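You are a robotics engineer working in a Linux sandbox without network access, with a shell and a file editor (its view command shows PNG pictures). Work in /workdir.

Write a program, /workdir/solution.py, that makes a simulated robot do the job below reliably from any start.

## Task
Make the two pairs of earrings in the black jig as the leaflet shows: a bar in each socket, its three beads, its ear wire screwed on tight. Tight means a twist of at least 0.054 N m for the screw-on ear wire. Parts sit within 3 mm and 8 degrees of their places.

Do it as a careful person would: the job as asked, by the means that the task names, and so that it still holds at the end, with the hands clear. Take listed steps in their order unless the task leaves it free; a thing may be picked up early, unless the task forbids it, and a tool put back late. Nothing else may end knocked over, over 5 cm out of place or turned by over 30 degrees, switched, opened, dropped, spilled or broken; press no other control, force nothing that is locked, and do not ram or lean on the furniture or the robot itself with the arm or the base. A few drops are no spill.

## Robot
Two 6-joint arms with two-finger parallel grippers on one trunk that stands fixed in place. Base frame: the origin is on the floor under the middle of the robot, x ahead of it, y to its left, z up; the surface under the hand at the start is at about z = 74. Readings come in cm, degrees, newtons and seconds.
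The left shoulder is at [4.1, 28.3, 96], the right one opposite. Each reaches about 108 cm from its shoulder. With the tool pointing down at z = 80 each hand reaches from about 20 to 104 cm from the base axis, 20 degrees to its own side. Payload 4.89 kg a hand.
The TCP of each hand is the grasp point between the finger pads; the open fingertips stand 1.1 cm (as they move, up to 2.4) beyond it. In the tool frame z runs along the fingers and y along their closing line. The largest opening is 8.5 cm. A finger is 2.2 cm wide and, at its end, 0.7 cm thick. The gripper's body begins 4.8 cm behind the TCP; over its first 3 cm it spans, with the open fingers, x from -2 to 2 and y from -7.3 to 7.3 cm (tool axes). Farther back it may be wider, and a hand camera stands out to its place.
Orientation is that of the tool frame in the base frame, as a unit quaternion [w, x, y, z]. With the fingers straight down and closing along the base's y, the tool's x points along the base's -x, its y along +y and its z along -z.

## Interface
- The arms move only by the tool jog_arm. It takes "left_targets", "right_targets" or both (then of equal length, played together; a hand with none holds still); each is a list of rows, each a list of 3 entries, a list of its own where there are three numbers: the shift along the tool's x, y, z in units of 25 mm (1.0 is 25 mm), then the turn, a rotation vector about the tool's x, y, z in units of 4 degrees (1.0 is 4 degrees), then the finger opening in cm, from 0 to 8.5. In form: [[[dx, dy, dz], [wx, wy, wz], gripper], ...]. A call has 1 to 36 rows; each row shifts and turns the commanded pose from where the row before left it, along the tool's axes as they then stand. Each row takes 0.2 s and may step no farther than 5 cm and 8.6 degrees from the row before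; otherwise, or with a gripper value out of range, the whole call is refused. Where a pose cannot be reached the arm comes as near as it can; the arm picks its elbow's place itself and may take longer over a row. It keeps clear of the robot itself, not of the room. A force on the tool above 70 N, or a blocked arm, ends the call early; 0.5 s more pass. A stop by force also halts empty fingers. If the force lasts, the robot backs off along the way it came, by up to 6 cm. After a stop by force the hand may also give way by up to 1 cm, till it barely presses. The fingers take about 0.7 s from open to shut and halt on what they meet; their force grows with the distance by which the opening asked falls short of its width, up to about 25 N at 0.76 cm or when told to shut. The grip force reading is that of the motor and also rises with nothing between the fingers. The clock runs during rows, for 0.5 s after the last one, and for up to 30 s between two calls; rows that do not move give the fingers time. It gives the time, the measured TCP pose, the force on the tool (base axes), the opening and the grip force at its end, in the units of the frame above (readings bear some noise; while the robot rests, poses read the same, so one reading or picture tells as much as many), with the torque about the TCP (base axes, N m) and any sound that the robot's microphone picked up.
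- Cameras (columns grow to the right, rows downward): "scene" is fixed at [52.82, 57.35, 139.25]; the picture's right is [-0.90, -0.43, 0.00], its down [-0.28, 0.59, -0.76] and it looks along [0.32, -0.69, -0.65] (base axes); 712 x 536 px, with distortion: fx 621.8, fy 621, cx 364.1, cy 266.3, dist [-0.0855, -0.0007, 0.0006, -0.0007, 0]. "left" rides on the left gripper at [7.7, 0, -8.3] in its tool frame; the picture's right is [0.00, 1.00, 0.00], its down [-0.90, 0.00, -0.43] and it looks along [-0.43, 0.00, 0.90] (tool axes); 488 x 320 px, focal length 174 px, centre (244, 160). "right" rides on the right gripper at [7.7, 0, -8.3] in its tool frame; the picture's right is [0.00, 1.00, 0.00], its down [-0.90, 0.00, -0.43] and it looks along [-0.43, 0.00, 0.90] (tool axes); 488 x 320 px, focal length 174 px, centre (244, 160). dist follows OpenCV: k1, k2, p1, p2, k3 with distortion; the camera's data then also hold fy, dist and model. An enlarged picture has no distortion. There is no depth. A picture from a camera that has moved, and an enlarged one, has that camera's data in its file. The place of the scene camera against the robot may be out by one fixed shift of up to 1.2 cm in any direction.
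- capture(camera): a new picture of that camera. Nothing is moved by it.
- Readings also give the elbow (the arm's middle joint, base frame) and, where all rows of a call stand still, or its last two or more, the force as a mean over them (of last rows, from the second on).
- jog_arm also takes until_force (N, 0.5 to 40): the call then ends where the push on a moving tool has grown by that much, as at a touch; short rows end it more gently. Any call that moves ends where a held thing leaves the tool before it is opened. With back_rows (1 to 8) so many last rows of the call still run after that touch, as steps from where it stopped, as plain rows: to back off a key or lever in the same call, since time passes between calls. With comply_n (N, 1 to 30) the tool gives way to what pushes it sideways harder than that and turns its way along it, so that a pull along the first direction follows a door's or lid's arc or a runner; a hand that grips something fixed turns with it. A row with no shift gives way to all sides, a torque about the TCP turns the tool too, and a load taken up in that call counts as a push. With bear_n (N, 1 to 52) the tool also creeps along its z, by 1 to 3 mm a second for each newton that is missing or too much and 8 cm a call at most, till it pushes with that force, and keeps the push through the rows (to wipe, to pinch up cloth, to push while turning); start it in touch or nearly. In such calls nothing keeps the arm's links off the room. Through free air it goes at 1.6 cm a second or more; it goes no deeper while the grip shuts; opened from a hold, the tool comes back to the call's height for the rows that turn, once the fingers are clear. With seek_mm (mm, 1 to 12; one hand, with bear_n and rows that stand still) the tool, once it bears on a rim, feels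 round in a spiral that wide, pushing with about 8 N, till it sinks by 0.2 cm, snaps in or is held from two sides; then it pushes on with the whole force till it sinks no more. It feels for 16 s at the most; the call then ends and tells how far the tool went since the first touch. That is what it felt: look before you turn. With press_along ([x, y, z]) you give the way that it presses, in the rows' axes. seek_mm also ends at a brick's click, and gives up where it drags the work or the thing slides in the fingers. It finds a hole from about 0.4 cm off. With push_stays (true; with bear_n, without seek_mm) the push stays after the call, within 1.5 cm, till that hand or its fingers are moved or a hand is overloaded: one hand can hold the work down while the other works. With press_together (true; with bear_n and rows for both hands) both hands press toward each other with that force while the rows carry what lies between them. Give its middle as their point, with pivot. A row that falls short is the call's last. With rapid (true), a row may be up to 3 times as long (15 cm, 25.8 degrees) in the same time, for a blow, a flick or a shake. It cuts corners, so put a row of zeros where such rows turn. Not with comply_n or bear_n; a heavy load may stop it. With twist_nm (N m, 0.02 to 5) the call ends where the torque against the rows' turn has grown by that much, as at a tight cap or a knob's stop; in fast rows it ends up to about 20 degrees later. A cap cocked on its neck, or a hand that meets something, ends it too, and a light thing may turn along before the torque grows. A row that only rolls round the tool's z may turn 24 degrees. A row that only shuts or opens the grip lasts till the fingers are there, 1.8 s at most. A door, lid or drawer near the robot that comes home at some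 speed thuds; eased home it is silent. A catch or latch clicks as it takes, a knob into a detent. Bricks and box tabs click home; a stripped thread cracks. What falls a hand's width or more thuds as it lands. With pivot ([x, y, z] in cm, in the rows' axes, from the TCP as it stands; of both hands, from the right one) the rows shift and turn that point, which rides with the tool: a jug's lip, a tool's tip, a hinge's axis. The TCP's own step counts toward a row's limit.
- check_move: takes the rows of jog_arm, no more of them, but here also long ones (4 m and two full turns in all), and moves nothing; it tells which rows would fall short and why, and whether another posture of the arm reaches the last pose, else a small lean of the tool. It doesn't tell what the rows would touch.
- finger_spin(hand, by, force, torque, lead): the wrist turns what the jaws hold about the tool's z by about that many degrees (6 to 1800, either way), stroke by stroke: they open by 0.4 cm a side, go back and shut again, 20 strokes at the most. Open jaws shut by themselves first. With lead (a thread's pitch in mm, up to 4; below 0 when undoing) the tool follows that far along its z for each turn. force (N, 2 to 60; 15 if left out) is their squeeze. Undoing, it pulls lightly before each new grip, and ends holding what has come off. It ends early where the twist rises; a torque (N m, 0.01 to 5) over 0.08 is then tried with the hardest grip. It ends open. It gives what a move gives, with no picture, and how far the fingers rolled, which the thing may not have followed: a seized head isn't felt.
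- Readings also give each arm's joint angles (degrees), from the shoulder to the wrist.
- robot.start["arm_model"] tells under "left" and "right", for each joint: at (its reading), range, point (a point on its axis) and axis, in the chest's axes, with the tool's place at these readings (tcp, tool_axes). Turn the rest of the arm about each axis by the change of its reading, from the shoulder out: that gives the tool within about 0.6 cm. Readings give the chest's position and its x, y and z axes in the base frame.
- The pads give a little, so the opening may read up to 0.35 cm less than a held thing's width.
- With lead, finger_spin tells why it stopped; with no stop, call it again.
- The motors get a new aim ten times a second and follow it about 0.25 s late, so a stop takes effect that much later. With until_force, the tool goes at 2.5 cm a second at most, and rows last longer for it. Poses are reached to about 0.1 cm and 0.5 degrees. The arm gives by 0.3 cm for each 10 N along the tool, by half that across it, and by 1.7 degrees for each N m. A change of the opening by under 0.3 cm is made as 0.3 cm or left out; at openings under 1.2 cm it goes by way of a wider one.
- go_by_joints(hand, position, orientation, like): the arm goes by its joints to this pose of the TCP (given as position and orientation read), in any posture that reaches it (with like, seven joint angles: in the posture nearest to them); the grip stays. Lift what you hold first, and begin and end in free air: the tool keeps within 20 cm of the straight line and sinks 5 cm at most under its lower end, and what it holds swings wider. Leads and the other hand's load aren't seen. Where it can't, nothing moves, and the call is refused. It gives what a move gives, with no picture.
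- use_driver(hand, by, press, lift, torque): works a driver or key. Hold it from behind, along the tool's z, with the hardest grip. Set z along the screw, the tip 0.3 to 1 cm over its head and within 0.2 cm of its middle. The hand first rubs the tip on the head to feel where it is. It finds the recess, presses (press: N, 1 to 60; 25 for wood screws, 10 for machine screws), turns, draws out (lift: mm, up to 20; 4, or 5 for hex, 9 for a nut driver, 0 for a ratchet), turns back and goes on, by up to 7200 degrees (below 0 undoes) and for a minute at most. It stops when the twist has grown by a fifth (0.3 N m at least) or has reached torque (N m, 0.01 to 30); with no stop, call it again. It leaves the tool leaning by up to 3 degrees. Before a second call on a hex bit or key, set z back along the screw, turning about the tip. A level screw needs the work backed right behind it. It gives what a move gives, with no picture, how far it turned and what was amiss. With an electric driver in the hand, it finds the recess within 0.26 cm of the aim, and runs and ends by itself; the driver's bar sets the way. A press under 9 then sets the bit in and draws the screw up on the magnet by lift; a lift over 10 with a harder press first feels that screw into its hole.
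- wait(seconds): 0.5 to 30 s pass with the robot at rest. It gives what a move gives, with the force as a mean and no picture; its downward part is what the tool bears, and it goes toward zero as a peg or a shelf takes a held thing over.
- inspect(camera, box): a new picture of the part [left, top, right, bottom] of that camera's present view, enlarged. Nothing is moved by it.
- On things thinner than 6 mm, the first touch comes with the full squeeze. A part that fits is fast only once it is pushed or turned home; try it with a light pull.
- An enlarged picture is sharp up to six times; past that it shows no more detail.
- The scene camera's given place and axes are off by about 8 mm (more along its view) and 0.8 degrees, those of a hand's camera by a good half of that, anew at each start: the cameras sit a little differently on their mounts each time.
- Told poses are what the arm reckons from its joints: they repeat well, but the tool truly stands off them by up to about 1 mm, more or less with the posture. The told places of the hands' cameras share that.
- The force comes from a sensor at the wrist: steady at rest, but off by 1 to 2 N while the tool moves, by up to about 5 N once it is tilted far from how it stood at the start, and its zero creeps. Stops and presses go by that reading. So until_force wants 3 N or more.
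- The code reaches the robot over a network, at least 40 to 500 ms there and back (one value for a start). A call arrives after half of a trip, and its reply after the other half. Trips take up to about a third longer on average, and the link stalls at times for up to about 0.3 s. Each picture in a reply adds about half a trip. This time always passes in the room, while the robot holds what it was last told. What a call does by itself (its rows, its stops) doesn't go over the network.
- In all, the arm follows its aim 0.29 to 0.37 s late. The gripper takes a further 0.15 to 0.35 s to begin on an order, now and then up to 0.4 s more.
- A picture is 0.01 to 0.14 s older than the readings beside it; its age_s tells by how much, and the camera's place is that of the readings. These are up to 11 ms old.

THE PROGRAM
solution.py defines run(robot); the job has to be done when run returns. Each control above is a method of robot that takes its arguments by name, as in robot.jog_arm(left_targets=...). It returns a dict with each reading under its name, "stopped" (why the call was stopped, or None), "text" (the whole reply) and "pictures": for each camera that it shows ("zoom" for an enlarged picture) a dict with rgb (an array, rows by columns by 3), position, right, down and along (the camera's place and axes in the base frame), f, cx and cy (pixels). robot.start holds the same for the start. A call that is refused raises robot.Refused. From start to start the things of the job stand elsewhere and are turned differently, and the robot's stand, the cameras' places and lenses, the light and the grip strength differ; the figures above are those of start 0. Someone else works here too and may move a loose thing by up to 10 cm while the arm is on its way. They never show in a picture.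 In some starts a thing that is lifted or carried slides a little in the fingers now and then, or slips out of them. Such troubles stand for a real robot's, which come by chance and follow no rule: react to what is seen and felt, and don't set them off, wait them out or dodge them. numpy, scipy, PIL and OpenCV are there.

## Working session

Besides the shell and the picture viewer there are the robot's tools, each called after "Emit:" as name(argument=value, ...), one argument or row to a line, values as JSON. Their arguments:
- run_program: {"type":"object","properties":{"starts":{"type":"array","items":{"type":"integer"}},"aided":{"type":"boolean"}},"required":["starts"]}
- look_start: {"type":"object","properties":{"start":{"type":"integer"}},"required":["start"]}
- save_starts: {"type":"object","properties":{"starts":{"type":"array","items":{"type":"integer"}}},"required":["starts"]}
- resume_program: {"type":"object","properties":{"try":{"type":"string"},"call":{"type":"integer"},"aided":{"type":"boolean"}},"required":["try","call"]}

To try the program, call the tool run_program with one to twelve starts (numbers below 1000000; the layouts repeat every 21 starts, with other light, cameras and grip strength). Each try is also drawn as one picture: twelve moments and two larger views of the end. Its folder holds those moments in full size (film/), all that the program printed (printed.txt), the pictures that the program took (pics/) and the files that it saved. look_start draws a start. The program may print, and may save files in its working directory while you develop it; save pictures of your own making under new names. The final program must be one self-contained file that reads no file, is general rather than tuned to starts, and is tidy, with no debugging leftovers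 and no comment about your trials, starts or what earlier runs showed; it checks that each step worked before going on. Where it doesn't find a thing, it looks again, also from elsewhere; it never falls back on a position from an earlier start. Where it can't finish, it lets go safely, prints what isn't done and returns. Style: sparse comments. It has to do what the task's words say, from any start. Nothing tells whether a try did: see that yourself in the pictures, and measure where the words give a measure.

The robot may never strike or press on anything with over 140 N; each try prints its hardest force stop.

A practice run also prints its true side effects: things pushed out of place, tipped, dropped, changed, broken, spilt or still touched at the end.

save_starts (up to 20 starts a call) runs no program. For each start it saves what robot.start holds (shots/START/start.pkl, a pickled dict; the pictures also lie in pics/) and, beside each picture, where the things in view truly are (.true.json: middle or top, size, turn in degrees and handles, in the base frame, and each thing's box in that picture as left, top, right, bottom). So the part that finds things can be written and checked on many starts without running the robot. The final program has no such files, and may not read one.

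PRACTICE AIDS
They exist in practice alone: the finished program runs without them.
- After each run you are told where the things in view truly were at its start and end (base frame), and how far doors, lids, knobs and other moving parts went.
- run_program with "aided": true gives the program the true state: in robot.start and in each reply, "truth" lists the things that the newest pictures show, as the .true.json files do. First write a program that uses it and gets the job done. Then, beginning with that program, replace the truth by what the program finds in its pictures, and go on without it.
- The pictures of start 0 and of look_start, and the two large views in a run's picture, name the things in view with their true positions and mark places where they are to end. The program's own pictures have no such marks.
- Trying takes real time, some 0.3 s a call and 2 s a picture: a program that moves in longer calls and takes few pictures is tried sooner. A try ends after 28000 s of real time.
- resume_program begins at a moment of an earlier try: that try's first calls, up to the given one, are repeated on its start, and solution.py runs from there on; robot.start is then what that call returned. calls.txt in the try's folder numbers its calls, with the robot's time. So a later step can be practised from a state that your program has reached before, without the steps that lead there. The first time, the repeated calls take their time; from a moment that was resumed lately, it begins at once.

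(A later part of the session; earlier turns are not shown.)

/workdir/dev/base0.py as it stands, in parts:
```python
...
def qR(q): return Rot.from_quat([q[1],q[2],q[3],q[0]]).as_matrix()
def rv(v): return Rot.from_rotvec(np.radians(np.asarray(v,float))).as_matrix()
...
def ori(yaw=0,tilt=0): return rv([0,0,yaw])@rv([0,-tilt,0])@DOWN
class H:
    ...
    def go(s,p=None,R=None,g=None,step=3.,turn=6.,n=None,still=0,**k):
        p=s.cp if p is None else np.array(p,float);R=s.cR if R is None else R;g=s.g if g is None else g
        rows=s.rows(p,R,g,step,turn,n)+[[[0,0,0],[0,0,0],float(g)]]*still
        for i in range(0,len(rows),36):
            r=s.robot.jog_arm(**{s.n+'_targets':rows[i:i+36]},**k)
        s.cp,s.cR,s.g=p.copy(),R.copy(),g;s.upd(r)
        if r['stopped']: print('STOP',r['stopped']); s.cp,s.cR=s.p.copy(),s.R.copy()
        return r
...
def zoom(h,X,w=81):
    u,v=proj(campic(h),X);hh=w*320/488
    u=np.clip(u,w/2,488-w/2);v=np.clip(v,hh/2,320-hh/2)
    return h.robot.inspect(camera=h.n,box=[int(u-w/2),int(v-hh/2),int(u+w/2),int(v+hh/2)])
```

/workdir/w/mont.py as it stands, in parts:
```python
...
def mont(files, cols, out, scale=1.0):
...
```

```bash
cd /workdir && cat > dev/kin.py <<'E'
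class Kin:
    """Closed-form joint angles of one arm, from the model that the robot gives."""
    def __init__(self, model, chest):
        pts = np.array(model['point'], float) + chest
        ax = np.array(model['axis'], float)
        self.range = np.array(model['range'], float)
        self.base = pts[0]
        v = ax[1] / np.linalg.norm(ax[1])
        flat = lambda d: np.linalg.norm(d - v * (d @ v))
        tcp = np.array(model['tcp']) + chest
        zt = np.array(model['tool_axes'])[2]
        self.hand = (tcp - pts[5]) @ zt
        wrist = tcp - self.hand * zt
        self.upper, self.fore, self.link = flat(pts[3] - pts[1]), flat(pts[4] - pts[3]), flat(wrist - pts[4])
        self.side = (wrist - self.base) @ v
        self.sign = np.sign(-self.side)

    def solve(self, p, R):
        """Returns elbow bend, last joint, wrist bend (degrees) and the joints' places, or None."""
        z = R[:, 2]
        wrist = p - self.hand * z
        d = wrist - self.base
        rho = np.hypot(d[0], d[1])
        if rho < 25:
            return None
        th = np.arctan2(d[1], d[0]) - np.arcsin(self.side / rho)
        u, v = np.array([np.cos(th), np.sin(th), 0]), np.array([-np.sin(th), np.cos(th), 0])
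        a = np.cross(z, v)
        a /= np.linalg.norm(a)
        knuckle = wrist - self.link * a
        r, h = (knuckle - self.base) @ u, knuckle[2] - self.base[2]
        c = (r * r + h * h - self.upper ** 2 - self.fore ** 2) / (2 * self.upper * self.fore)
        if c >= 1:
            return None
        bend = np.arccos(c)
        lift = np.arctan2(h, r) + np.arctan2(self.fore * np.sin(bend), self.upper + self.fore * c)
        elbow = self.base + self.upper * (np.cos(lift) * u + np.sin(lift) * np.array([0, 0, 1.]))
        roll = np.degrees(np.arctan2(a @ R[:, 1], -a @ R[:, 0]))
        return dict(bend=np.degrees(bend), roll=roll, lean=np.degrees(np.arcsin(z @ v)), elbow=elbow,
                    knuckle=knuckle, fore=knuckle - self.side * v, wrist=wrist)
E
python3 - <<'E'
exec(open('/workdir/dev/base0.py').read());exec(open('/workdir/dev/kin.py').read())
s=pickle.load(open('/workdir/shots/4/start.pkl','rb'))
for n in ['left','right']:
    k=Kin(s['arm_model'][n],np.array(s['chest position']));print(vars(k) if 0 else (k.base,k.hand,k.upper,k.fore,k.link,k.side))
    print(k.solve(np.array(s[n+'_position']),qR(s[n+'_orientation'])),s[n+'_joint angles'],s[n+'_elbow'])
print(k.solve(np.array([83,0,88.]),ori(0)),[19.8, 62.6, 0.0, 32.4, 94.7, 90.1, 19.9])
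print(k.solve(np.array([83,0,88.]),ori(10,20)),[20.9, 51.5, 0.0, 61.1, 132.3, 93.8, 10.2])
print(k.solve(np.array([70,-10,85.]),ori(40,0)),[15.8, 38.9, 0.0, 81.2, 120.1, 90.0, -24.0])
E
```

```text
(array([ 5.99, 41.98, 95.99]), np.float64(24.204044), np.float64(42.50406919568996), np.float64(39.19910938283591), np.float64(10.003384773101084), np.float64(-13.40343905778221))
{'bend': np.float64(103.04522996618871), 'roll': np.float64(0.6188503483814604), 'lean': np.float64(0.0012376778691374287), 'elbow': array([  7.44 ,  41.996, 138.469]), 'knuckle': array([ 45.446,  29.002, 128.324]), 'fore': array([ 45.301,  42.405, 128.324]), 'wrist': array([ 55.448,  29.11 , 128.304])} [-0.6, 1.9, 0.0, 103.1, 104.9, 90.0, -0.6] [7.38, 41.31, 138.5]
(array([  5.99, -42.02,  95.99]), np.float64(24.208810999999994), np.float64(42.502526115533186), np.float64(39.20411453138305), np.float64(9.994768695931013), np.float64(13.398908123380398))
{'bend': np.float64(92.99231187641858), 'roll': np.float64(5.637794322484078), 'lean': np.float64(0.0), 'elbow': array([ 18.416, -40.793, 136.617]), 'knuckle': array([ 53.744, -23.842, 123.159]), 'fore': array([ 55.06 , -37.176, 123.159]), 'wrist': array([ 63.69 , -22.86 , 123.159])} [5.6, 17.1, 0.0, 93.0, 110.1, 90.0, 5.6] [18.3, -40.11, 136.6]
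{'bend': np.float64(32.7393471124796), 'roll': np.float64(19.833503504762206), 'lean': np.float64(0.0), 'elbow': array([ 41.412, -29.244, 115.701]), 'knuckle': array([ 73.598,  -3.391, 112.209]), 'fore': array([ 78.144, -15.995, 112.209]), 'wrist': array([ 83.   ,   0.   , 112.209])} [19.8, 62.6, 0.0, 32.4, 94.7, 90.1, 19.9]
{'bend': np.float64(61.30029674327258), 'roll': np.float64(10.222497724673325), 'lean': np.float64(-3.6958421037567506), 'elbow': array([ 37.026, -30.191, 122.51 ]), 'knuckle': array([ 66.051,  -4.79 , 107.385]), 'fore': array([ 70.823, -17.31 , 107.385]), 'wrist': array([ 74.846,  -1.438, 110.749])} [20.9, 51.5, 0.0, 61.1, 132.3, 93.8, 10.2]
{'bend': np.float64(81.91256183440103), 'roll': np.float64(-24.214136105202694), 'lean': np.float64(0.0), 'elbow': array([ 31.556, -34.792, 129.166]), 'knuckle': array([ 60.382, -12.719, 109.209]), 'fore': array([ 64.027, -25.613, 109.209]), 'wrist': array([ 70.   , -10.   , 109.209])} [15.8, 38.9, 0.0, 81.2, 120.1, 90.0, -24.0]
```

```bash
cd /workdir && cat > dev/base1.py <<'E'
def truth_all(robot):
    return robot.start['truth']
class G(H):
    def __init__(s,robot,n):
        super().__init__(robot,n);s.k=Kin(robot.start['arm_model'][n],np.array(robot.start['chest position']))
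    def ok(s,p,R,b=12):
        q=s.k.solve(np.array(p,float),R);return q is not None and q['bend']>b and abs(q['roll'])<168
    def viewpose(s,X,dist,yaw,tilt,ang=12):
        R=ori(yaw,tilt);ray=R@np.array([-np.sin(np.radians(ang)),0,np.cos(np.radians(ang))])
        return np.array(X)-dist*ray-R@np.array([7.7,0,-8.3]),R
    def sync(s): s.cp=s.p.copy()
LOG=[]
def rec(tag,h,r):
    p=list(r['pictures'].values())[0];LOG.append(dict(tag=tag,hand=h.n,open=h.open,**p));return p
def dump(n='log.pkl'): pickle.dump(LOG,open(n,'wb'))
E
cat dev/base0.py dev/kin.py dev/base1.py > solution.py; cat >> solution.py <<'E'
def run(robot):
    L,R=G(robot,'left'),G(robot,'right')
    J=np.array([84.7,4.8,76.])
    for h,sg,other in [(R,-1,L),(L,1,R)]:
        other.go([55,-sg*35,105],ori(0))
        h.go([70,sg*10,100],ori(0),g=8.5)
        for (d,yaw,tilt) in [(24,0,10),(18,sg*50,0),(24,sg*90,5),(20,-sg*50,15),(24,-sg*90,0),(20,-sg*140,-10),(20,0,35),(16,0,20),(30,0,15)]:
            p,O=h.viewpose(J,d,yaw,tilt)
            if not h.ok(p,O): print('skip',h.n,d,yaw,tilt);continue
            h.go(p,O,still=1)
            rec('jig',h,zoom(h,J,min(400,int(174*22/d))))
            for y in (-6.75,6.75): rec('ring',h,zoom(h,J+[0,y,0],81))
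        h.go([72,sg*10,95],ori(0))
        for g in (8.5,4,2.5,1.6,1.2,0):
            h.go(g=g,still=5);print(g,h.open)
            rec('fing',h,zoom(h,h.p+h.R@[0,0,1.2],81 if g<3 else 160))
        h.go(g=8.5)
    L.go([55,35,105],ori(0));h=R
    for name,X in [('bar',[89.7,-8.7,77.5]),('bead',[74,-10,75.6]),('ron',[76.9,-6.1,75.2]),('wire',[73.1,7.0,75.3])]:
        h.go([72,-8,92],ori(0))
        for (d,yaw,tilt,ang) in [(14,0,0,0),(14,0,10,25),(14,45,30,25),(14,0,42,25),(14,-45,20,25),(14,90,10,20)]:
            p,O=h.viewpose(X,d+(3 if name=='bar' else 0),yaw,tilt,ang)
            if not h.ok(p,O): print('skip',name,d,yaw,tilt);continue
            h.go(p,O,still=1)
            rec(name,h,zoom(h,X,100 if name in('bar','wire') else 81))
    dump()
E
```

```text
(no output)
```

Emit:
run_program(
  starts=[4],
)

```text
start 4: the program ran to its end; ended at 182 s after 143 calls; force stops 0; side effects: none; picture: runs/007_start4/film.png
truly, at the start (base frame, cm): earring bar middle [89.7, 18.3, 77.6], turned -90.0 degrees; chunky pink bicone middle [65.3, -8.7, 74.8], turned -74.0 degrees; silver rondelle middle [81.0, 23.7, 75.2], turned 5.0 degrees; chunky pink bicone middle [72.2, 33.1, 74.8], turned -78.0 degrees; earring bar middle [89.7, 22.9, 77.6], turned -90.0 degrees; chunky pink bicone middle [69.2, 16.6, 75.6], turned 45.0 degrees; silver rondelle middle [70.6, 10.6, 75.2], turned -38.0 degrees; chunky pink bicone middle [71.1, 2.5, 75.6], turned 180.0 degrees; earring bar middle [89.7, -8.7, 77.6], turned -90.0 degrees; chunky purple bicone middle [74.0, -10.0, 75.6], turned 77.0 degrees; silver rondelle middle [76.9, -6.1, 75.2], turned 76.0 degrees; chunky teal bicone middle [65.4, -17.8, 74.8], turned -166.0 degrees; earring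 bar middle [89.7, -13.3, 77.6], turned -90.0 degrees; chunky purple bicone middle [82.3, -18.8, 75.6], turned -117.0 degrees; silver rondelle middle [70.4, -6.2, 75.2], turned 102.0 degrees; chunky teal bicone middle [85.5, -20.2, 75.6], turned -78.0 degrees
truly, at the end (base frame, cm): earring bar middle [89.7, 18.3, 77.6], turned -90.0 degrees; chunky pink bicone middle [65.3, -8.7, 74.8], turned -74.0 degrees; silver rondelle middle [81.0, 23.7, 75.2], turned 5.0 degrees; chunky pink bicone middle [72.2, 33.1, 74.8], turned -78.0 degrees; earring bar middle [89.7, 22.9, 77.6], turned -90.0 degrees; chunky pink bicone middle [69.2, 16.6, 75.6], turned 45.0 degrees; silver rondelle middle [70.6, 10.6, 75.2], turned -38.0 degrees; chunky pink bicone middle [71.1, 2.5, 75.6], turned 180.0 degrees; earring bar middle [89.7, -8.7, 77.6], turned -90.0 degrees; chunky purple bicone middle [74.0, -10.0, 75.6], turned 77.0 degrees; silver rondelle middle [78.0, 1.1, 75.2], turned 76.0 degrees; chunky teal bicone middle [65.4, -17.8, 74.8], turned -166.0 degrees; earring bar middle [89.7, -13.3, 77.6], turned -90.0 degrees; chunky purple bicone middle [82.3, -18.8, 75.6], turned -117.0 degrees; chunky teal bicone middle [85.5, -20.2, 75.6], turned -78.0 degrees; screw-on ear wire middle [73.1, 7.0, 75.3], turned -137.0 degrees
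skip right 18 -50 0
skip right 24 -90 5
skip right 24 90 0
8.5 8.53
4 4.01
2.5 2.52
1.6 1.6
1.2 1.19
0 0.0
8.5 8.53
4 3.94
2.5 2.48
1.6 1.56
1.2 1.16
0 0.0
skip bar 14 0 0
```

```bash
cd /workdir && D=$(ls -d runs/* | tail -1); cat $D/printed.txt; ls $D; python3 - $D <<'E'
import sys,pickle;sys.path.insert(0,'w');from mont import mont
L=pickle.load(open(sys.argv[1]+'/log.pkl','rb'))
mont([l['rgb'][...,::-1] for l in L if l['tag'] in('bar','bead','ron','wire')],5,'w/m1.png',.8)
print([ (i,l['tag']) for i,l in enumerate(L) if l['tag'] in('bar','bead','ron','wire')])
E
```

```text
skip right 18 -50 0
skip right 24 -90 5
skip right 24 90 0
8.5 8.53
4 4.01
2.5 2.52
1.6 1.6
1.2 1.19
0 0.0
8.5 8.53
4 3.94
2.5 2.48
1.6 1.56
1.2 1.16
0 0.0
skip bar 14 0 0
calls.txt
film
film.png
log.pkl
pics
printed.txt
solution.py
[(57, 'bar'), (58, 'bar'), (59, 'bar'), (60, 'bar'), (61, 'bar'), (62, 'bead'), (63, 'bead'), (64, 'bead'), (65, 'bead'), (66, 'bead'), (67, 'bead'), (68, 'ron'), (69, 'ron'), (70, 'ron'), (71, 'ron'), (72, 'ron'), (73, 'ron'), (74, 'wire'), (75, 'wire'), (76, 'wire'), (77, 'wire'), (78, 'wire'), (79, 'wire')]
```

View /workdir/w/m1.png

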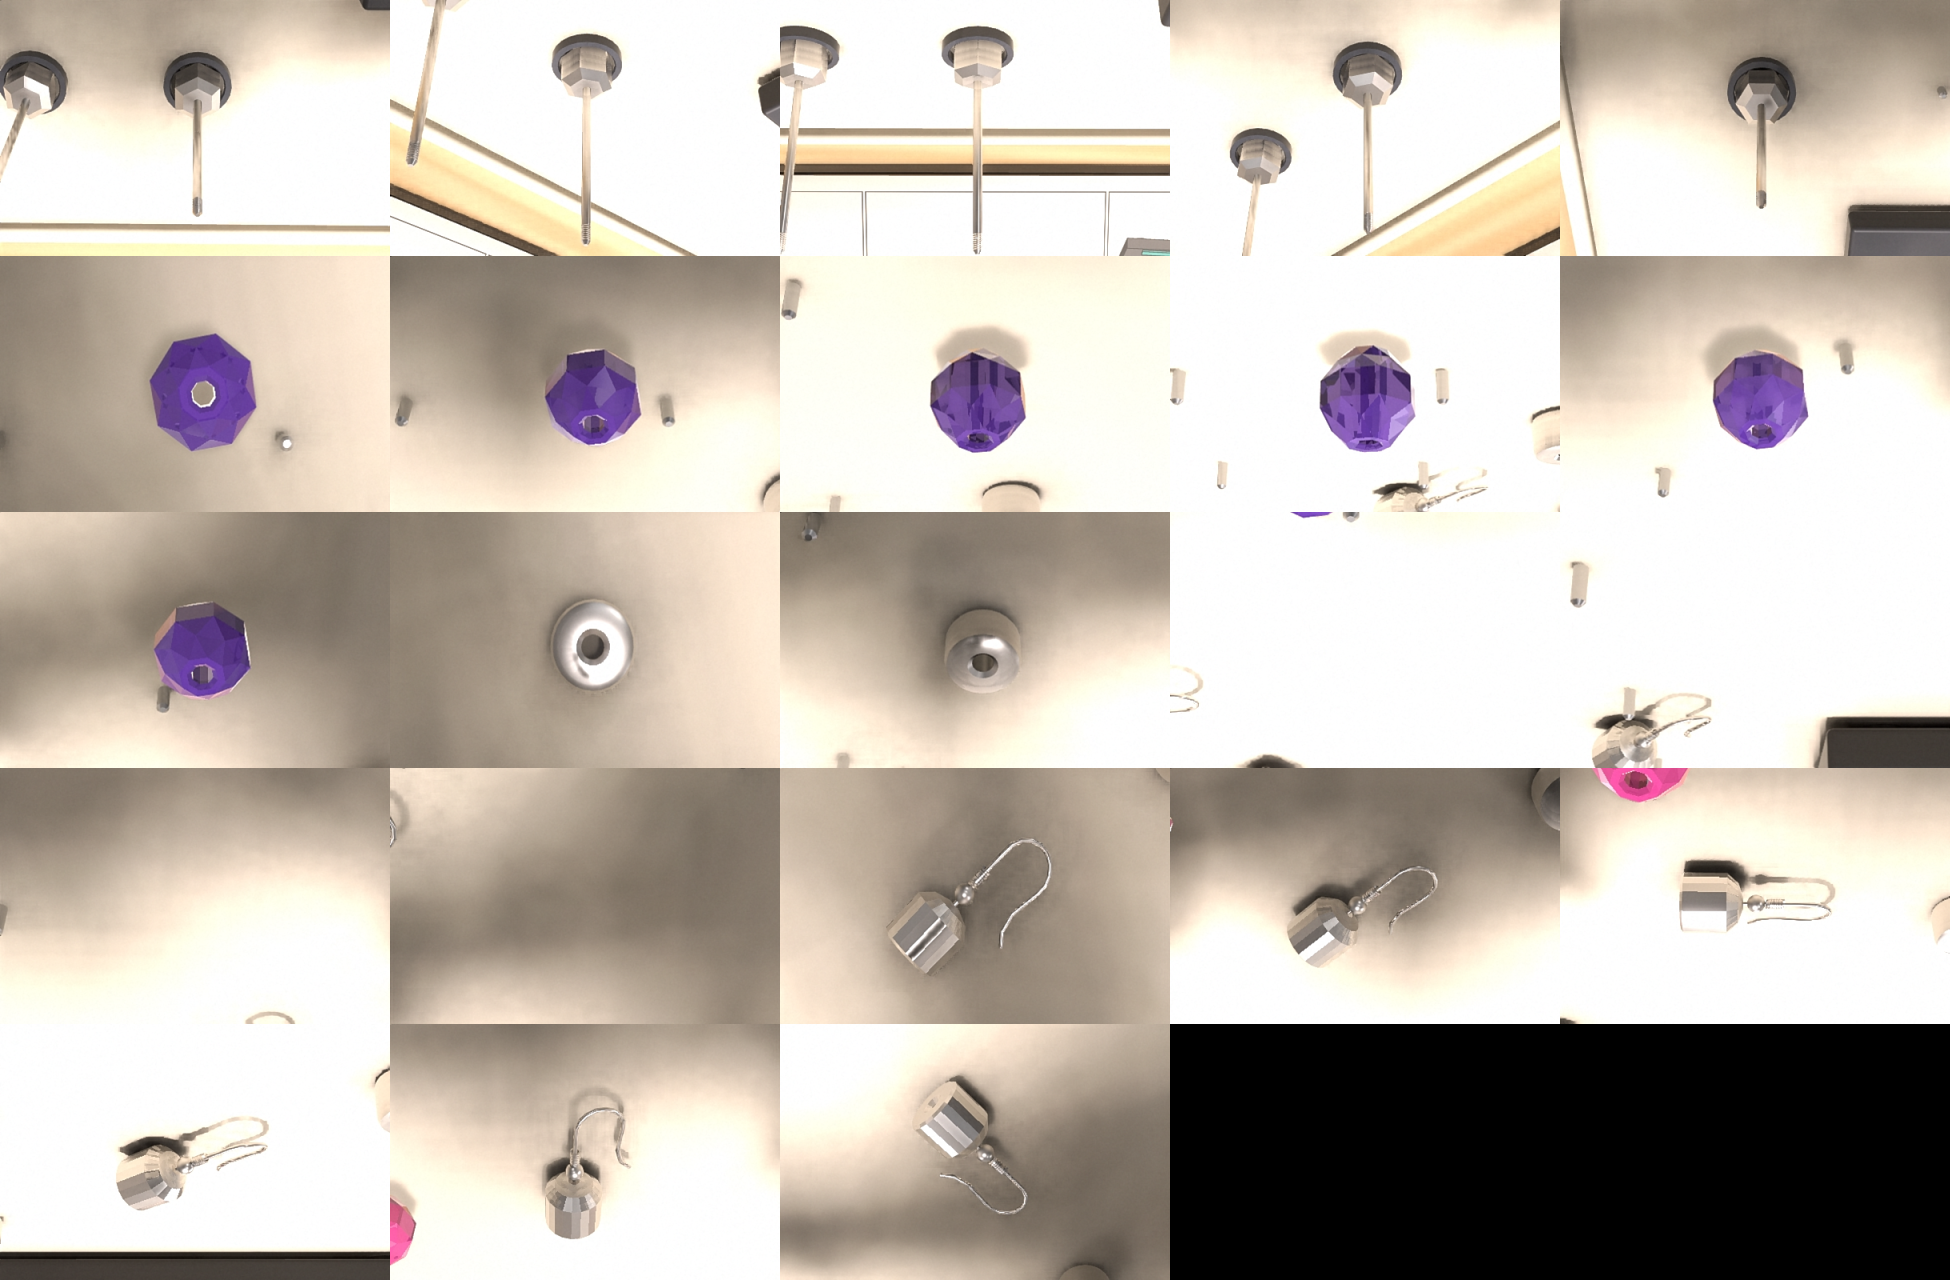

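```bash
cd /workdir && python3 - <<'E'
import sys,pickle;sys.path.insert(0,'w');from mont import mont
L=pickle.load(open('runs/007_start4/log.pkl','rb'))
print([(i,l['tag'][0],l['hand'][0]) for i,l in enumerate(L[:57])])
mont([L[i]['rgb'][...,::-1] for i in [0,1,3,4,6,8,12,13,15,21,24,26,27,30,39,40]],4,'w/m1.png',.85)
E
```

```text
[(0, 'j', 'r'), (1, 'r', 'r'), (2, 'r', 'r'), (3, 'j', 'r'), (4, 'r', 'r'), (5, 'r', 'r'), (6, 'j', 'r'), (7, 'r', 'r'), (8, 'r', 'r'), (9, 'j', 'r'), (10, 'r', 'r'), (11, 'r', 'r'), (12, 'j', 'r'), (13, 'r', 'r'), (14, 'r', 'r'), (15, 'j', 'r'), (16, 'r', 'r'), (17, 'r', 'r'), (18, 'f', 'r'), (19, 'f', 'r'), (20, 'f', 'r'), (21, 'f', 'r'), (22, 'f', 'r'), (23, 'f', 'r'), (24, 'j', 'l'), (25, 'r', 'l'), (26, 'r', 'l'), (27, 'j', 'l'), (28, 'r', 'l'), (29, 'r', 'l'), (30, 'j', 'l'), (31, 'r', 'l'), (32, 'r', 'l'), (33, 'j', 'l'), (34, 'r', 'l'), (35, 'r', 'l'), (36, 'j', 'l'), (37, 'r', 'l'), (38, 'r', 'l'), (39, 'j', 'l'), (40, 'r', 'l'), (41, 'r', 'l'), (42, 'j', 'l'), (43, 'r', 'l'), (44, 'r', 'l'), (45, 'j', 'l'), (46, 'r', 'l'), (47, 'r', 'l'), (48, 'j', 'l'), (49, 'r', 'l'), (50, 'r', 'l'), (51, 'f', 'l'), (52, 'f', 'l'), (53, 'f', 'l'), (54, 'f', 'l'), (55, 'f', 'l'), (56, 'f', 'l')]
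```

View /workdir/w/m1.png

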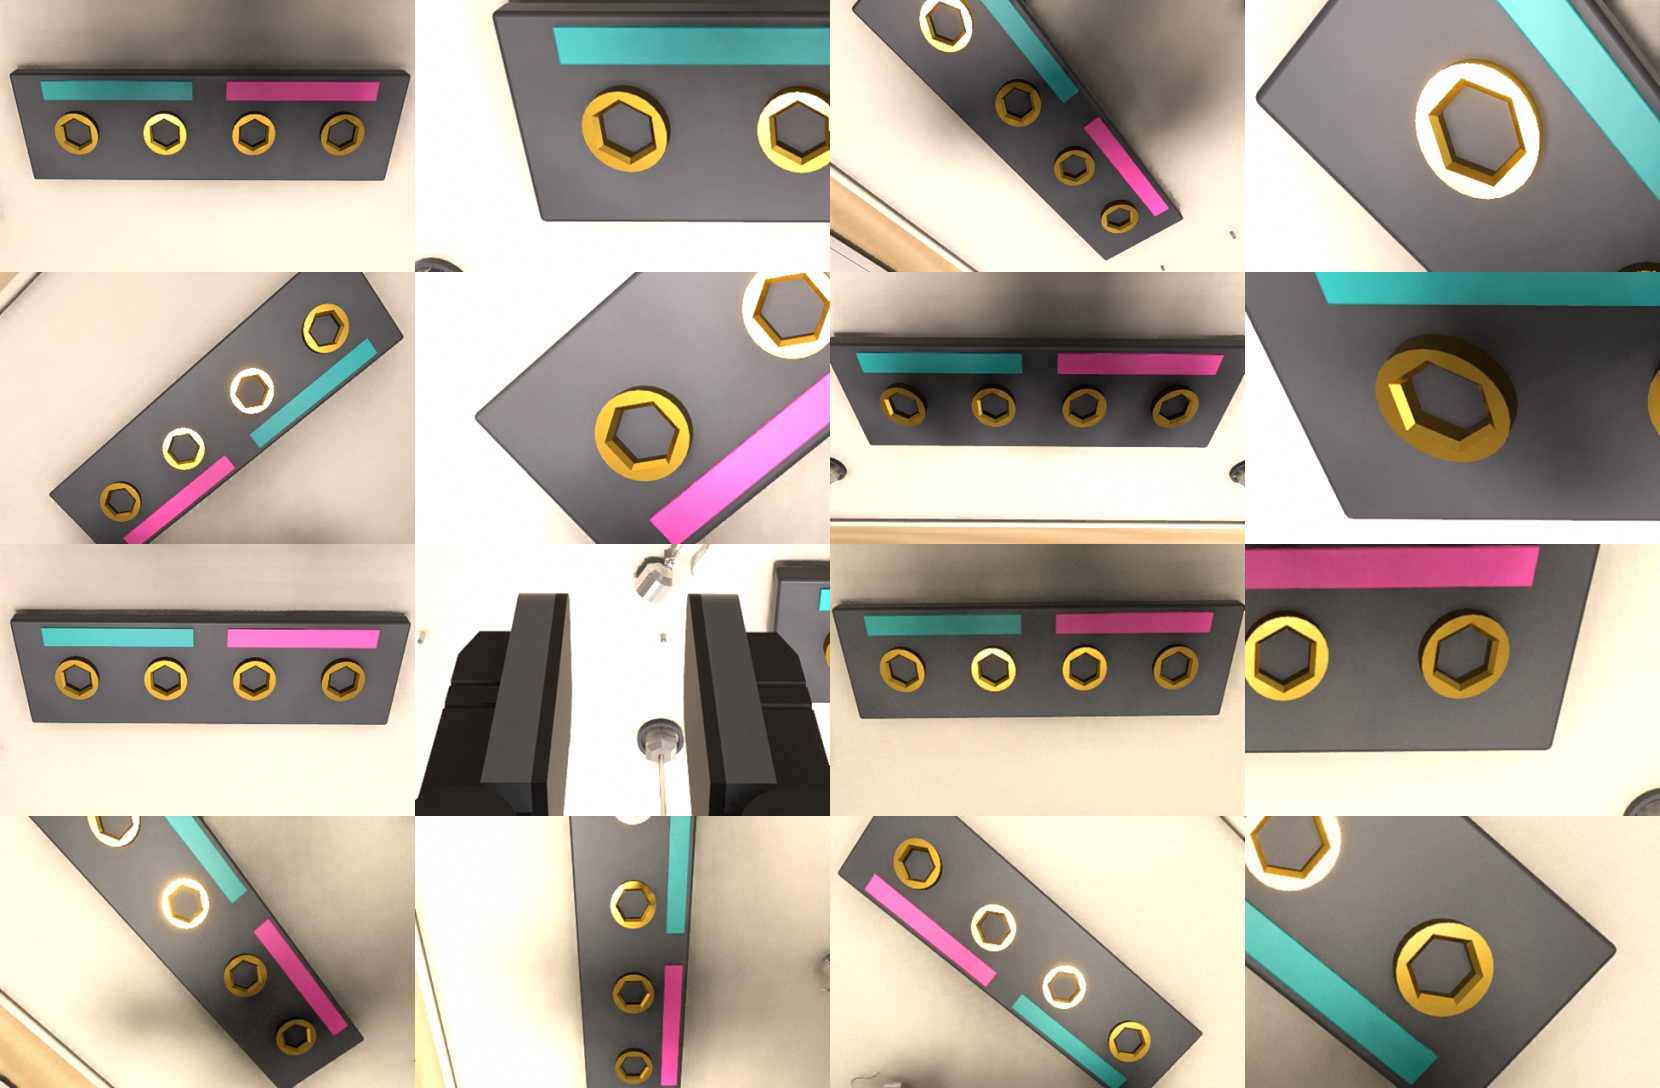

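```bash
cd /workdir && cat > dev/vis0.py <<'E'
from scipy.optimize import least_squares
from scipy.ndimage import map_coordinates
class View:
    def __init__(s,pic,fix=None):
        s.rgb=np.asarray(pic['rgb']);s.f,s.cx,s.cy=pic['f'],pic['cx']-.5,pic['cy']-.5
        s.p0=np.array(pic['position'],float);A=np.array([pic['right'],pic['down'],pic['along']],float).T
        u,_,vt=np.linalg.svd(A);s.R0=u@vt;s.f0=s.f
        s.img=cv2.GaussianBlur(s.rgb.astype(np.float32),(0,0),.8)
        s.set(np.zeros(6) if fix is None else fix)
    def set(s,fix):
        s.R=s.R0@rv(fix[:3]);s.p=s.p0+s.R0@fix[3:6]
        if len(fix)>6: s.f=s.f0*(1+fix[6]/100)
        return s
    def px(s,X):
        d=(np.asarray(X)-s.p)@s.R
        return d[...,:2]/d[...,2:]*s.f+[s.cx,s.cy]
    def ray(s,uv):
        uv=np.asarray(uv,float);d=np.concatenate([(uv-[s.cx,s.cy])/s.f,np.ones(uv.shape[:-1]+(1,))],-1)@s.R.T
        return d/np.linalg.norm(d,axis=-1,keepdims=True)
    def at(s,uv,z):
        d=s.ray(uv);return s.p+d*((z-s.p[2])/d[...,2:])
    def inside(s,uv,m=3): return (uv[...,0]>m)&(uv[...,0]<s.rgb.shape[1]-1-m)&(uv[...,1]>m)&(uv[...,1]<s.rgb.shape[0]-1-m)
def samp(img,uv):
    uv=uv.astype(np.float32);sh=uv.shape[:-1];u=uv.reshape(-1,sh[-1],2)
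    o=cv2.remap(img,u[...,0],u[...,1],cv2.INTER_LINEAR,borderMode=cv2.BORDER_REPLICATE)
    return o.reshape(sh+o.shape[2:])
def snap(v,uv,n,reach,w):
    t=np.arange(-reach-1,reach+1.01,.5);P=samp(v.img,uv[:,None]+t[None,:,None]*n[:,None])
    G=P[:,:-2]-P[:,2:];t=t[1:-1]
    g=np.linalg.norm(G,axis=2) if w is None else np.einsum('ntc,nc->nt',G,w)
    k=np.clip(np.argmax(g*np.exp(-.5*(t/reach)**2),1),1,len(t)-2);i=np.arange(len(k))
    a,b,c=g[i,k-1],g[i,k],g[i,k+1]
    return t[k]+np.clip(.25*(a-c)/np.minimum(a-2*b+c,-1e-6),-.5,.5),b
def draw(v,pts,sc=2,col=(0,255,0),im=None):
    if im is None: im=cv2.resize(v.rgb[...,::-1],None,fx=sc,fy=sc,interpolation=cv2.INTER_CUBIC)
    for u in (v.px(pts)+.5)*sc-.5:
        if abs(u).max()<5000: cv2.circle(im,(int(round(u[0]*8)),int(round(u[1]*8))),6,col,-1,cv2.LINE_AA,3)
    return im
E
cat > w/cal.py <<'E'
exec(open('/workdir/dev/base0.py').read());exec(open('/workdir/dev/vis0.py').read())
import sys;sys.path.insert(0,'w');from mont import mont
L=pickle.load(open('runs/007_start4/log.pkl','rb'))
def jig(q,g):
    # g: pitch, ring r, stripe x0,x1,y0,y1,dz
    P,T,W=[],[],[]
    a=np.linspace(0,2*np.pi,36,endpoint=False)
    for k in range(4):
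        P.append(np.c_[g[1]*np.cos(a),g[1]*np.sin(a)+(k-1.5)*g[0],0*a]);T.append(np.c_[-np.sin(a),np.cos(a),0*a]);W.append(np.tile([1,0,0],(36,1)))
    for y0,y1,w in((g[4],g[5],[1,0,0]),(-g[5],-g[4],[0,1,0])):
        C=np.array([[g[2],y0,g[6]],[g[3],y0,g[6]],[g[3],y1,g[6]],[g[2],y1,g[6]]])
        for i in range(4):
            n=4 if i%2==0 else 16;t=(np.arange(n)+1)/(n+1);d=C[(i+1)%4]-C[i]
            P.append(C[i]+t[:,None]*d);T.append(np.tile(d/np.linalg.norm(d),(n,1)));W.append(np.tile(w,(n,1)))
    R=rv([0,0,q[3]]);return np.vstack(P)@R.T+q[:3],np.vstack(T)@R.T,np.vstack(W).astype(float)
def normals(v,P,T):
    u=v.px(P);d=v.px(P+.01*T)-u;d/=np.linalg.norm(d,axis=1)[:,None];return u,np.c_[-d[:,1],d[:,0]]
g0=np.array([4.4,1.05,-2.6,-1.7,.8,8,-.4]);q0=np.array([84.7,4.8,76.2,0])
if __name__=='__main__':
  v=View(L[15]);print(v.at(np.array([[76,134],[165,134],[254,134],[340,134],[42,85],[193,102],[227,85],[379,102]])/.85,76.2))
  v=View(L[0]);print(v.at(np.array([[76,134],[165,134],[254,134],[342,134],[42,82],[193,100],[227,82],[377,100]])/.85,76.2))
E
python3 w/cal.py
```

```text
[[84.526 -1.949 76.2  ]
 [84.515  2.565 76.2  ]
 [84.504  7.077 76.2  ]
 [84.494 11.438 76.2  ]
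 [81.979 -3.192 76.2  ]
 [82.813  4.011 76.2  ]
 [81.958  5.649 76.2  ]
 [82.791 13.079 76.2  ]]
[[84.543 -1.994 76.2  ]
 [84.545  2.568 76.2  ]
 [84.548  7.119 76.2  ]
 [84.55  11.608 76.2  ]
 [81.935 -3.185 76.2  ]
 [82.805  4.034 76.2  ]
 [81.945  5.676 76.2  ]
 [82.814 13.016 76.2  ]]
```

```bash
cd /workdir && cat > w/cal2.py <<'E'
exec(open('/workdir/w/cal.py').read().split("if __name__")[0])
g0=np.array([4.55,1.08,-2.6,-1.7,.8,8.2,-.3]);q0=np.array([84.55,4.8,76.2,0])
res={}
for hand in ['right','left']:
  for freef in (0,1):
    V=[View(l) for l in L if l['hand']==hand and l['tag'] in('jig','ring')]
    x=np.r_[np.zeros(7),q0,g0]
    for it,reach in enumerate([4,4,3,2,2,2]):
        P,T,W=jig(x[7:11],x[11:]);obs=[]
        for v in V:
            v.set(x[:7]);u,n=normals(v,P,T)
            if it==0:
                gx,gy=cv2.Sobel(v.img,-1,1,0),cv2.Sobel(v.img,-1,0,1);m=v.inside(u,0)
                S=np.mgrid[-40:41:1.5,-40:41:1.5].reshape(2,-1).T
                U=u[m][None]+S[:,None]
                sc=-(np.einsum('snc,nc->sn',samp(gx,U),W[m])*n[m,0]+np.einsum('snc,nc->sn',samp(gy,U),W[m])*n[m,1])
                # normals point outward or inward?
                u=u+S[np.argmax(np.sqrt(np.maximum(sc*SG,0)).sum(1))] if (SG:=1) else u
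            m=np.where(v.inside(u,6))[0];d,s=snap(v,u[m],n[m],reach,W[m]);k=s>4
            obs.append((m[k],(u[m]+d[:,None]*n[m])[k],n[m][k]))
        def f(x):
            P,_,_=jig(x[7:11],x[11:])
            return np.concatenate([((v.set(x[:7]).px(P[m])-u)*n).sum(1) for v,(m,u,n) in zip(V,obs)]+[[x[6]*(0 if freef else 1000)]])
        r=least_squares(f,x,loss='soft_l1',f_scale=.5);x=r.x
    e=f(x);print(hand,freef,x[:7],x[7:11],x[11:],'med',np.median(abs(e)),e.std())
    if not freef: res[hand]=x
    P,_,_=jig(x[7:11],x[11:]);o=[]
    for v,(m,u,n) in zip(V,obs):
        e=((v.px(P[m])-u)*n).sum(1);s=np.linalg.lstsq(n,e,rcond=None)[0];o.append(np.round(s/v.f*np.linalg.norm(v.p-x[7:10])*10,2))
    print('  mm',*o)
  mont([draw(v,P,1) for v in V[:6]],3,'w/m1.png')
pickle.dump(res,open('w/cal4.pkl','wb'))
E
python3 w/cal2.py
```

```text
right 0 [ 0.365  0.032 -0.119 -0.087 -0.128  0.352  0.   ] [84.248  4.74  76.5   -0.099] [ 4.389  1.053 -2.488 -1.597  0.806  7.982 -0.357] med 0.22123795897503445 0.41891094696929276
  mm [ 0.15 -0.05] [ 0.22 -0.13] [ 0.23 -0.02] [-0.09 -0.06] [-0.1  -0.05] [-0.07  0.06] [0.07 0.01] [-0.03  0.  ] [0.04 0.06] [0.09 0.01] [ 0.02 -0.01] [0.01 0.01] [-0.03  0.03] [0.01 0.05] [-0.07 -0.01] [-0.06 -0.02] [-0.04  0.05] [-0.12  0.04]
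right 1 [ 0.406  0.029 -0.115 -0.087 -0.129  0.357  0.342] [84.251  4.739 76.497 -0.105] [ 4.375  1.049 -2.481 -1.592  0.803  7.957 -0.356] med 0.22257102388189132 0.418491934756087
  mm [ 0.14 -0.04] [ 0.22 -0.12] [ 0.22 -0.02] [-0.08 -0.06] [-0.08 -0.01] [-0.05  0.06] [0.07 0.  ] [-0.02  0.  ] [0.03 0.05] [0.09 0.  ] [ 0.02 -0.02] [-0.    0.01] [-0.03  0.03] [0.   0.05] [-0.07 -0.01] [-0.06 -0.02] [-0.05  0.04] [-0.12  0.03]
left 0 [ 0.479 -0.144  0.66   0.051  0.126  0.929  0.   ] [84.111  4.86  76.443 -0.066] [ 4.394  1.054 -2.491 -1.604  0.806  7.992 -0.359] med 0.2655909758350464 0.46649147032106636
  mm [-0.    0.15] [-0.04 -0.02] [-0.09  0.07] [-0.   -0.09] [-0.05  0.01] [ 0.01 -0.01] [-0.04 -0.01] [-0.05  0.02] [-0.    0.03] [ 0.19 -0.05] [ 0.14 -0.06] [0.17 0.04] [-0.08 -0.22] [-0.11 -0.22] [-0.12 -0.25] [0.09 0.1 ] [0.05 0.03] [0.01 0.22] [-0.03  0.04] [0.05 0.02] [-0.05  0.04] [-0.04 -0.09] [-0.09 -0.09] [-0.02 -0.13] [-0.01  0.01] [ 0.03 -0.03] [ 0.13 -0.03]
left 1 [ 0.537 -0.147  0.661  0.052  0.127  0.928  0.466] [84.115  4.86  76.443 -0.07 ] [ 4.376  1.05  -2.482 -1.597  0.802  7.959 -0.358] med 0.2681873235440436 0.4574412344672326
  mm [-0.    0.14] [-0.04 -0.02] [-0.08  0.07] [ 0.01 -0.08] [-0.03  0.06] [0.05 0.  ] [-0.05 -0.01] [-0.08  0.09] [-0.    0.05] [ 0.18 -0.04] [ 0.1  -0.05] [0.14 0.09] [-0.08 -0.23] [-0.12 -0.21] [-0.11 -0.21] [0.1  0.07] [0.07 0.03] [0.02 0.19] [-0.03  0.04] [0.04 0.02] [-0.05  0.04] [-0.05 -0.08] [-0.09 -0.09] [-0.02 -0.13] [0. 0.] [ 0.03 -0.04] [ 0.14 -0.04]
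```

```bash
cd /workdir && cat > w/geo.py <<'E'
exec(open('/workdir/w/cal.py').read().split("if __name__")[0])
fix=pickle.load(open('w/cal4.pkl','rb'))['right'][:6]
def plane(v,O,a,b,ra,rb,s=160,grid=.2):
    A,B=np.meshgrid(np.arange(ra[0],ra[1],1/s),np.arange(rb[1],rb[0],-1/s))
    u=v.px(np.array(O)+A[...,None]*np.array(a)+B[...,None]*np.array(b)).astype(np.float32)
    im=cv2.remap(v.rgb[...,::-1].copy(),u[...,0],u[...,1],cv2.INTER_CUBIC)
    for t in np.arange(np.ceil(ra[0]/grid),ra[1]/grid)*grid:
        x=int(round((t-ra[0])*s));cv2.line(im,(x,0),(x,8),(0,0,255));cv2.putText(im,f'{t:.1f}',(x-10,20),0,.33,(255,0,0))
        for w in np.arange(np.ceil(rb[0]/grid),rb[1]/grid)*grid:
            y=int(round((rb[1]-w)*s));cv2.circle(im,(x,y),1,(0,200,0),-1)
    for w in np.arange(np.ceil(rb[0]/grid),rb[1]/grid)*grid:
        y=int(round((rb[1]-w)*s));cv2.putText(im,f'{w:.1f}',(0,y+4),0,.33,(255,0,0))
    return im
def tri(obs):
    A=np.zeros((3,3));b=np.zeros(3)
    for v,u in obs:
        d=v.ray(u);M=np.eye(3)-np.outer(d,d);A+=M;b+=M@v.p
    X=np.linalg.solve(A,b);return X,[np.round(v.px(X)-u,1) for v,u in obs]
V={i:View(L[i],fix) for i in range(57,80)}
def M(i,x,y): # montage coords -> px
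    k=i-57;return (V[i],(np.array([x-k%5*390,y-k//5*256])+.5)/.8-.5)
if __name__=='__main__':
    print('tip',tri([M(57,197,213),M(58,586,241),M(60,1368,230),M(61,1761,205)]))
    print('ball',tri([M(74,965,894),M(75,1358,905),M(76,1757,904),M(77,182,1166),M(78,575,1172),M(79,986,1153)]))
    print('beadhole',tri([M(62,203,394),M(63,593,426),M(64,979,438),M(65,1367,442),M(66,1759,431),M(67,202,674)]))
    print('ronhole',tri([M(68,593,646),M(69,984,662)]))
E
python3 w/geo.py
```

```text
tip (array([89.742, -8.752, 80.307]), [array([0.2, 0.3]), array([-0.2,  1.2]), array([ 0.5, -0.7]), array([ 0.8, -1.3])])
ball (array([73.007,  6.658, 75.394]), [array([-0.7, -2.4]), array([-0.4, -0.1]), array([-1.4, -0.7]), array([ 3. , -0.1]), array([-0.2,  1. ]), array([-0.9, -0. ])])
beadhole (array([ 74.032, -10.063,  76.346]), [array([ 0.8, -3.5]), array([-0.8, -1.2]), array([-1.6, -0.2]), array([0.8, 1.6]), array([3. , 0.4]), array([ 0.1, -1.7])])
ronhole (array([76.947, -6.152, 75.509]), [array([-0.4, -0. ]), array([0.3, 0. ])])
```

```bash
cd /workdir && cat > w/geo2.py <<'E'
exec(open('/workdir/w/geo.py').read().split("if __name__=='__main__':\n    print('tip'")[0])
def side(v,O,ra,rb,s=160):
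    d=np.array(O)-v.p;a=np.cross(d,[0,0,1.]);a/=np.linalg.norm(a);return plane(v,O,a,[0,0,1],ra,rb,s)
ax=rv([0,0,-137+180+90])@[1,0,0]
ax=np.array([-1,1,0])/2**.5;c=V[74].at(np.array([[926-780,933-768],[965-780,894-768]])/.8,75.4);ax=c[1]-c[0];ax/=np.linalg.norm(ax);print(ax)
ims=[plane(V[74],[73.007,6.658,75.394],ax,np.cross([0,0,1],ax),(-1.8,2.),(-1.8,1)),
plane(V[62],[74.03,-10.06,75.8],[0,1,0],[-1,0,0],(-1.1,1.1),(-1.1,1.1),200),
side(V[65],[74.03,-10.06,74.8],(-1.1,1.1),(-.4,2.2),200),
side(V[59],[89.74,-8.75,74.8],(-1.2,1.2),(-.6,2.2),200),
side(V[58],[89.74,-8.75,74.8],(-.8,.8),(4.4,5.8),300),
plane(V[68],[76.95,-6.15,75.55],[0,1,0],[-1,0,0],(-.9,.9),(-.9,.9),250),
]
mont(ims,3,'w/m1.png')
E
python3 w/geo2.py
```

```text
[-0.665  0.747  0.   ]
```

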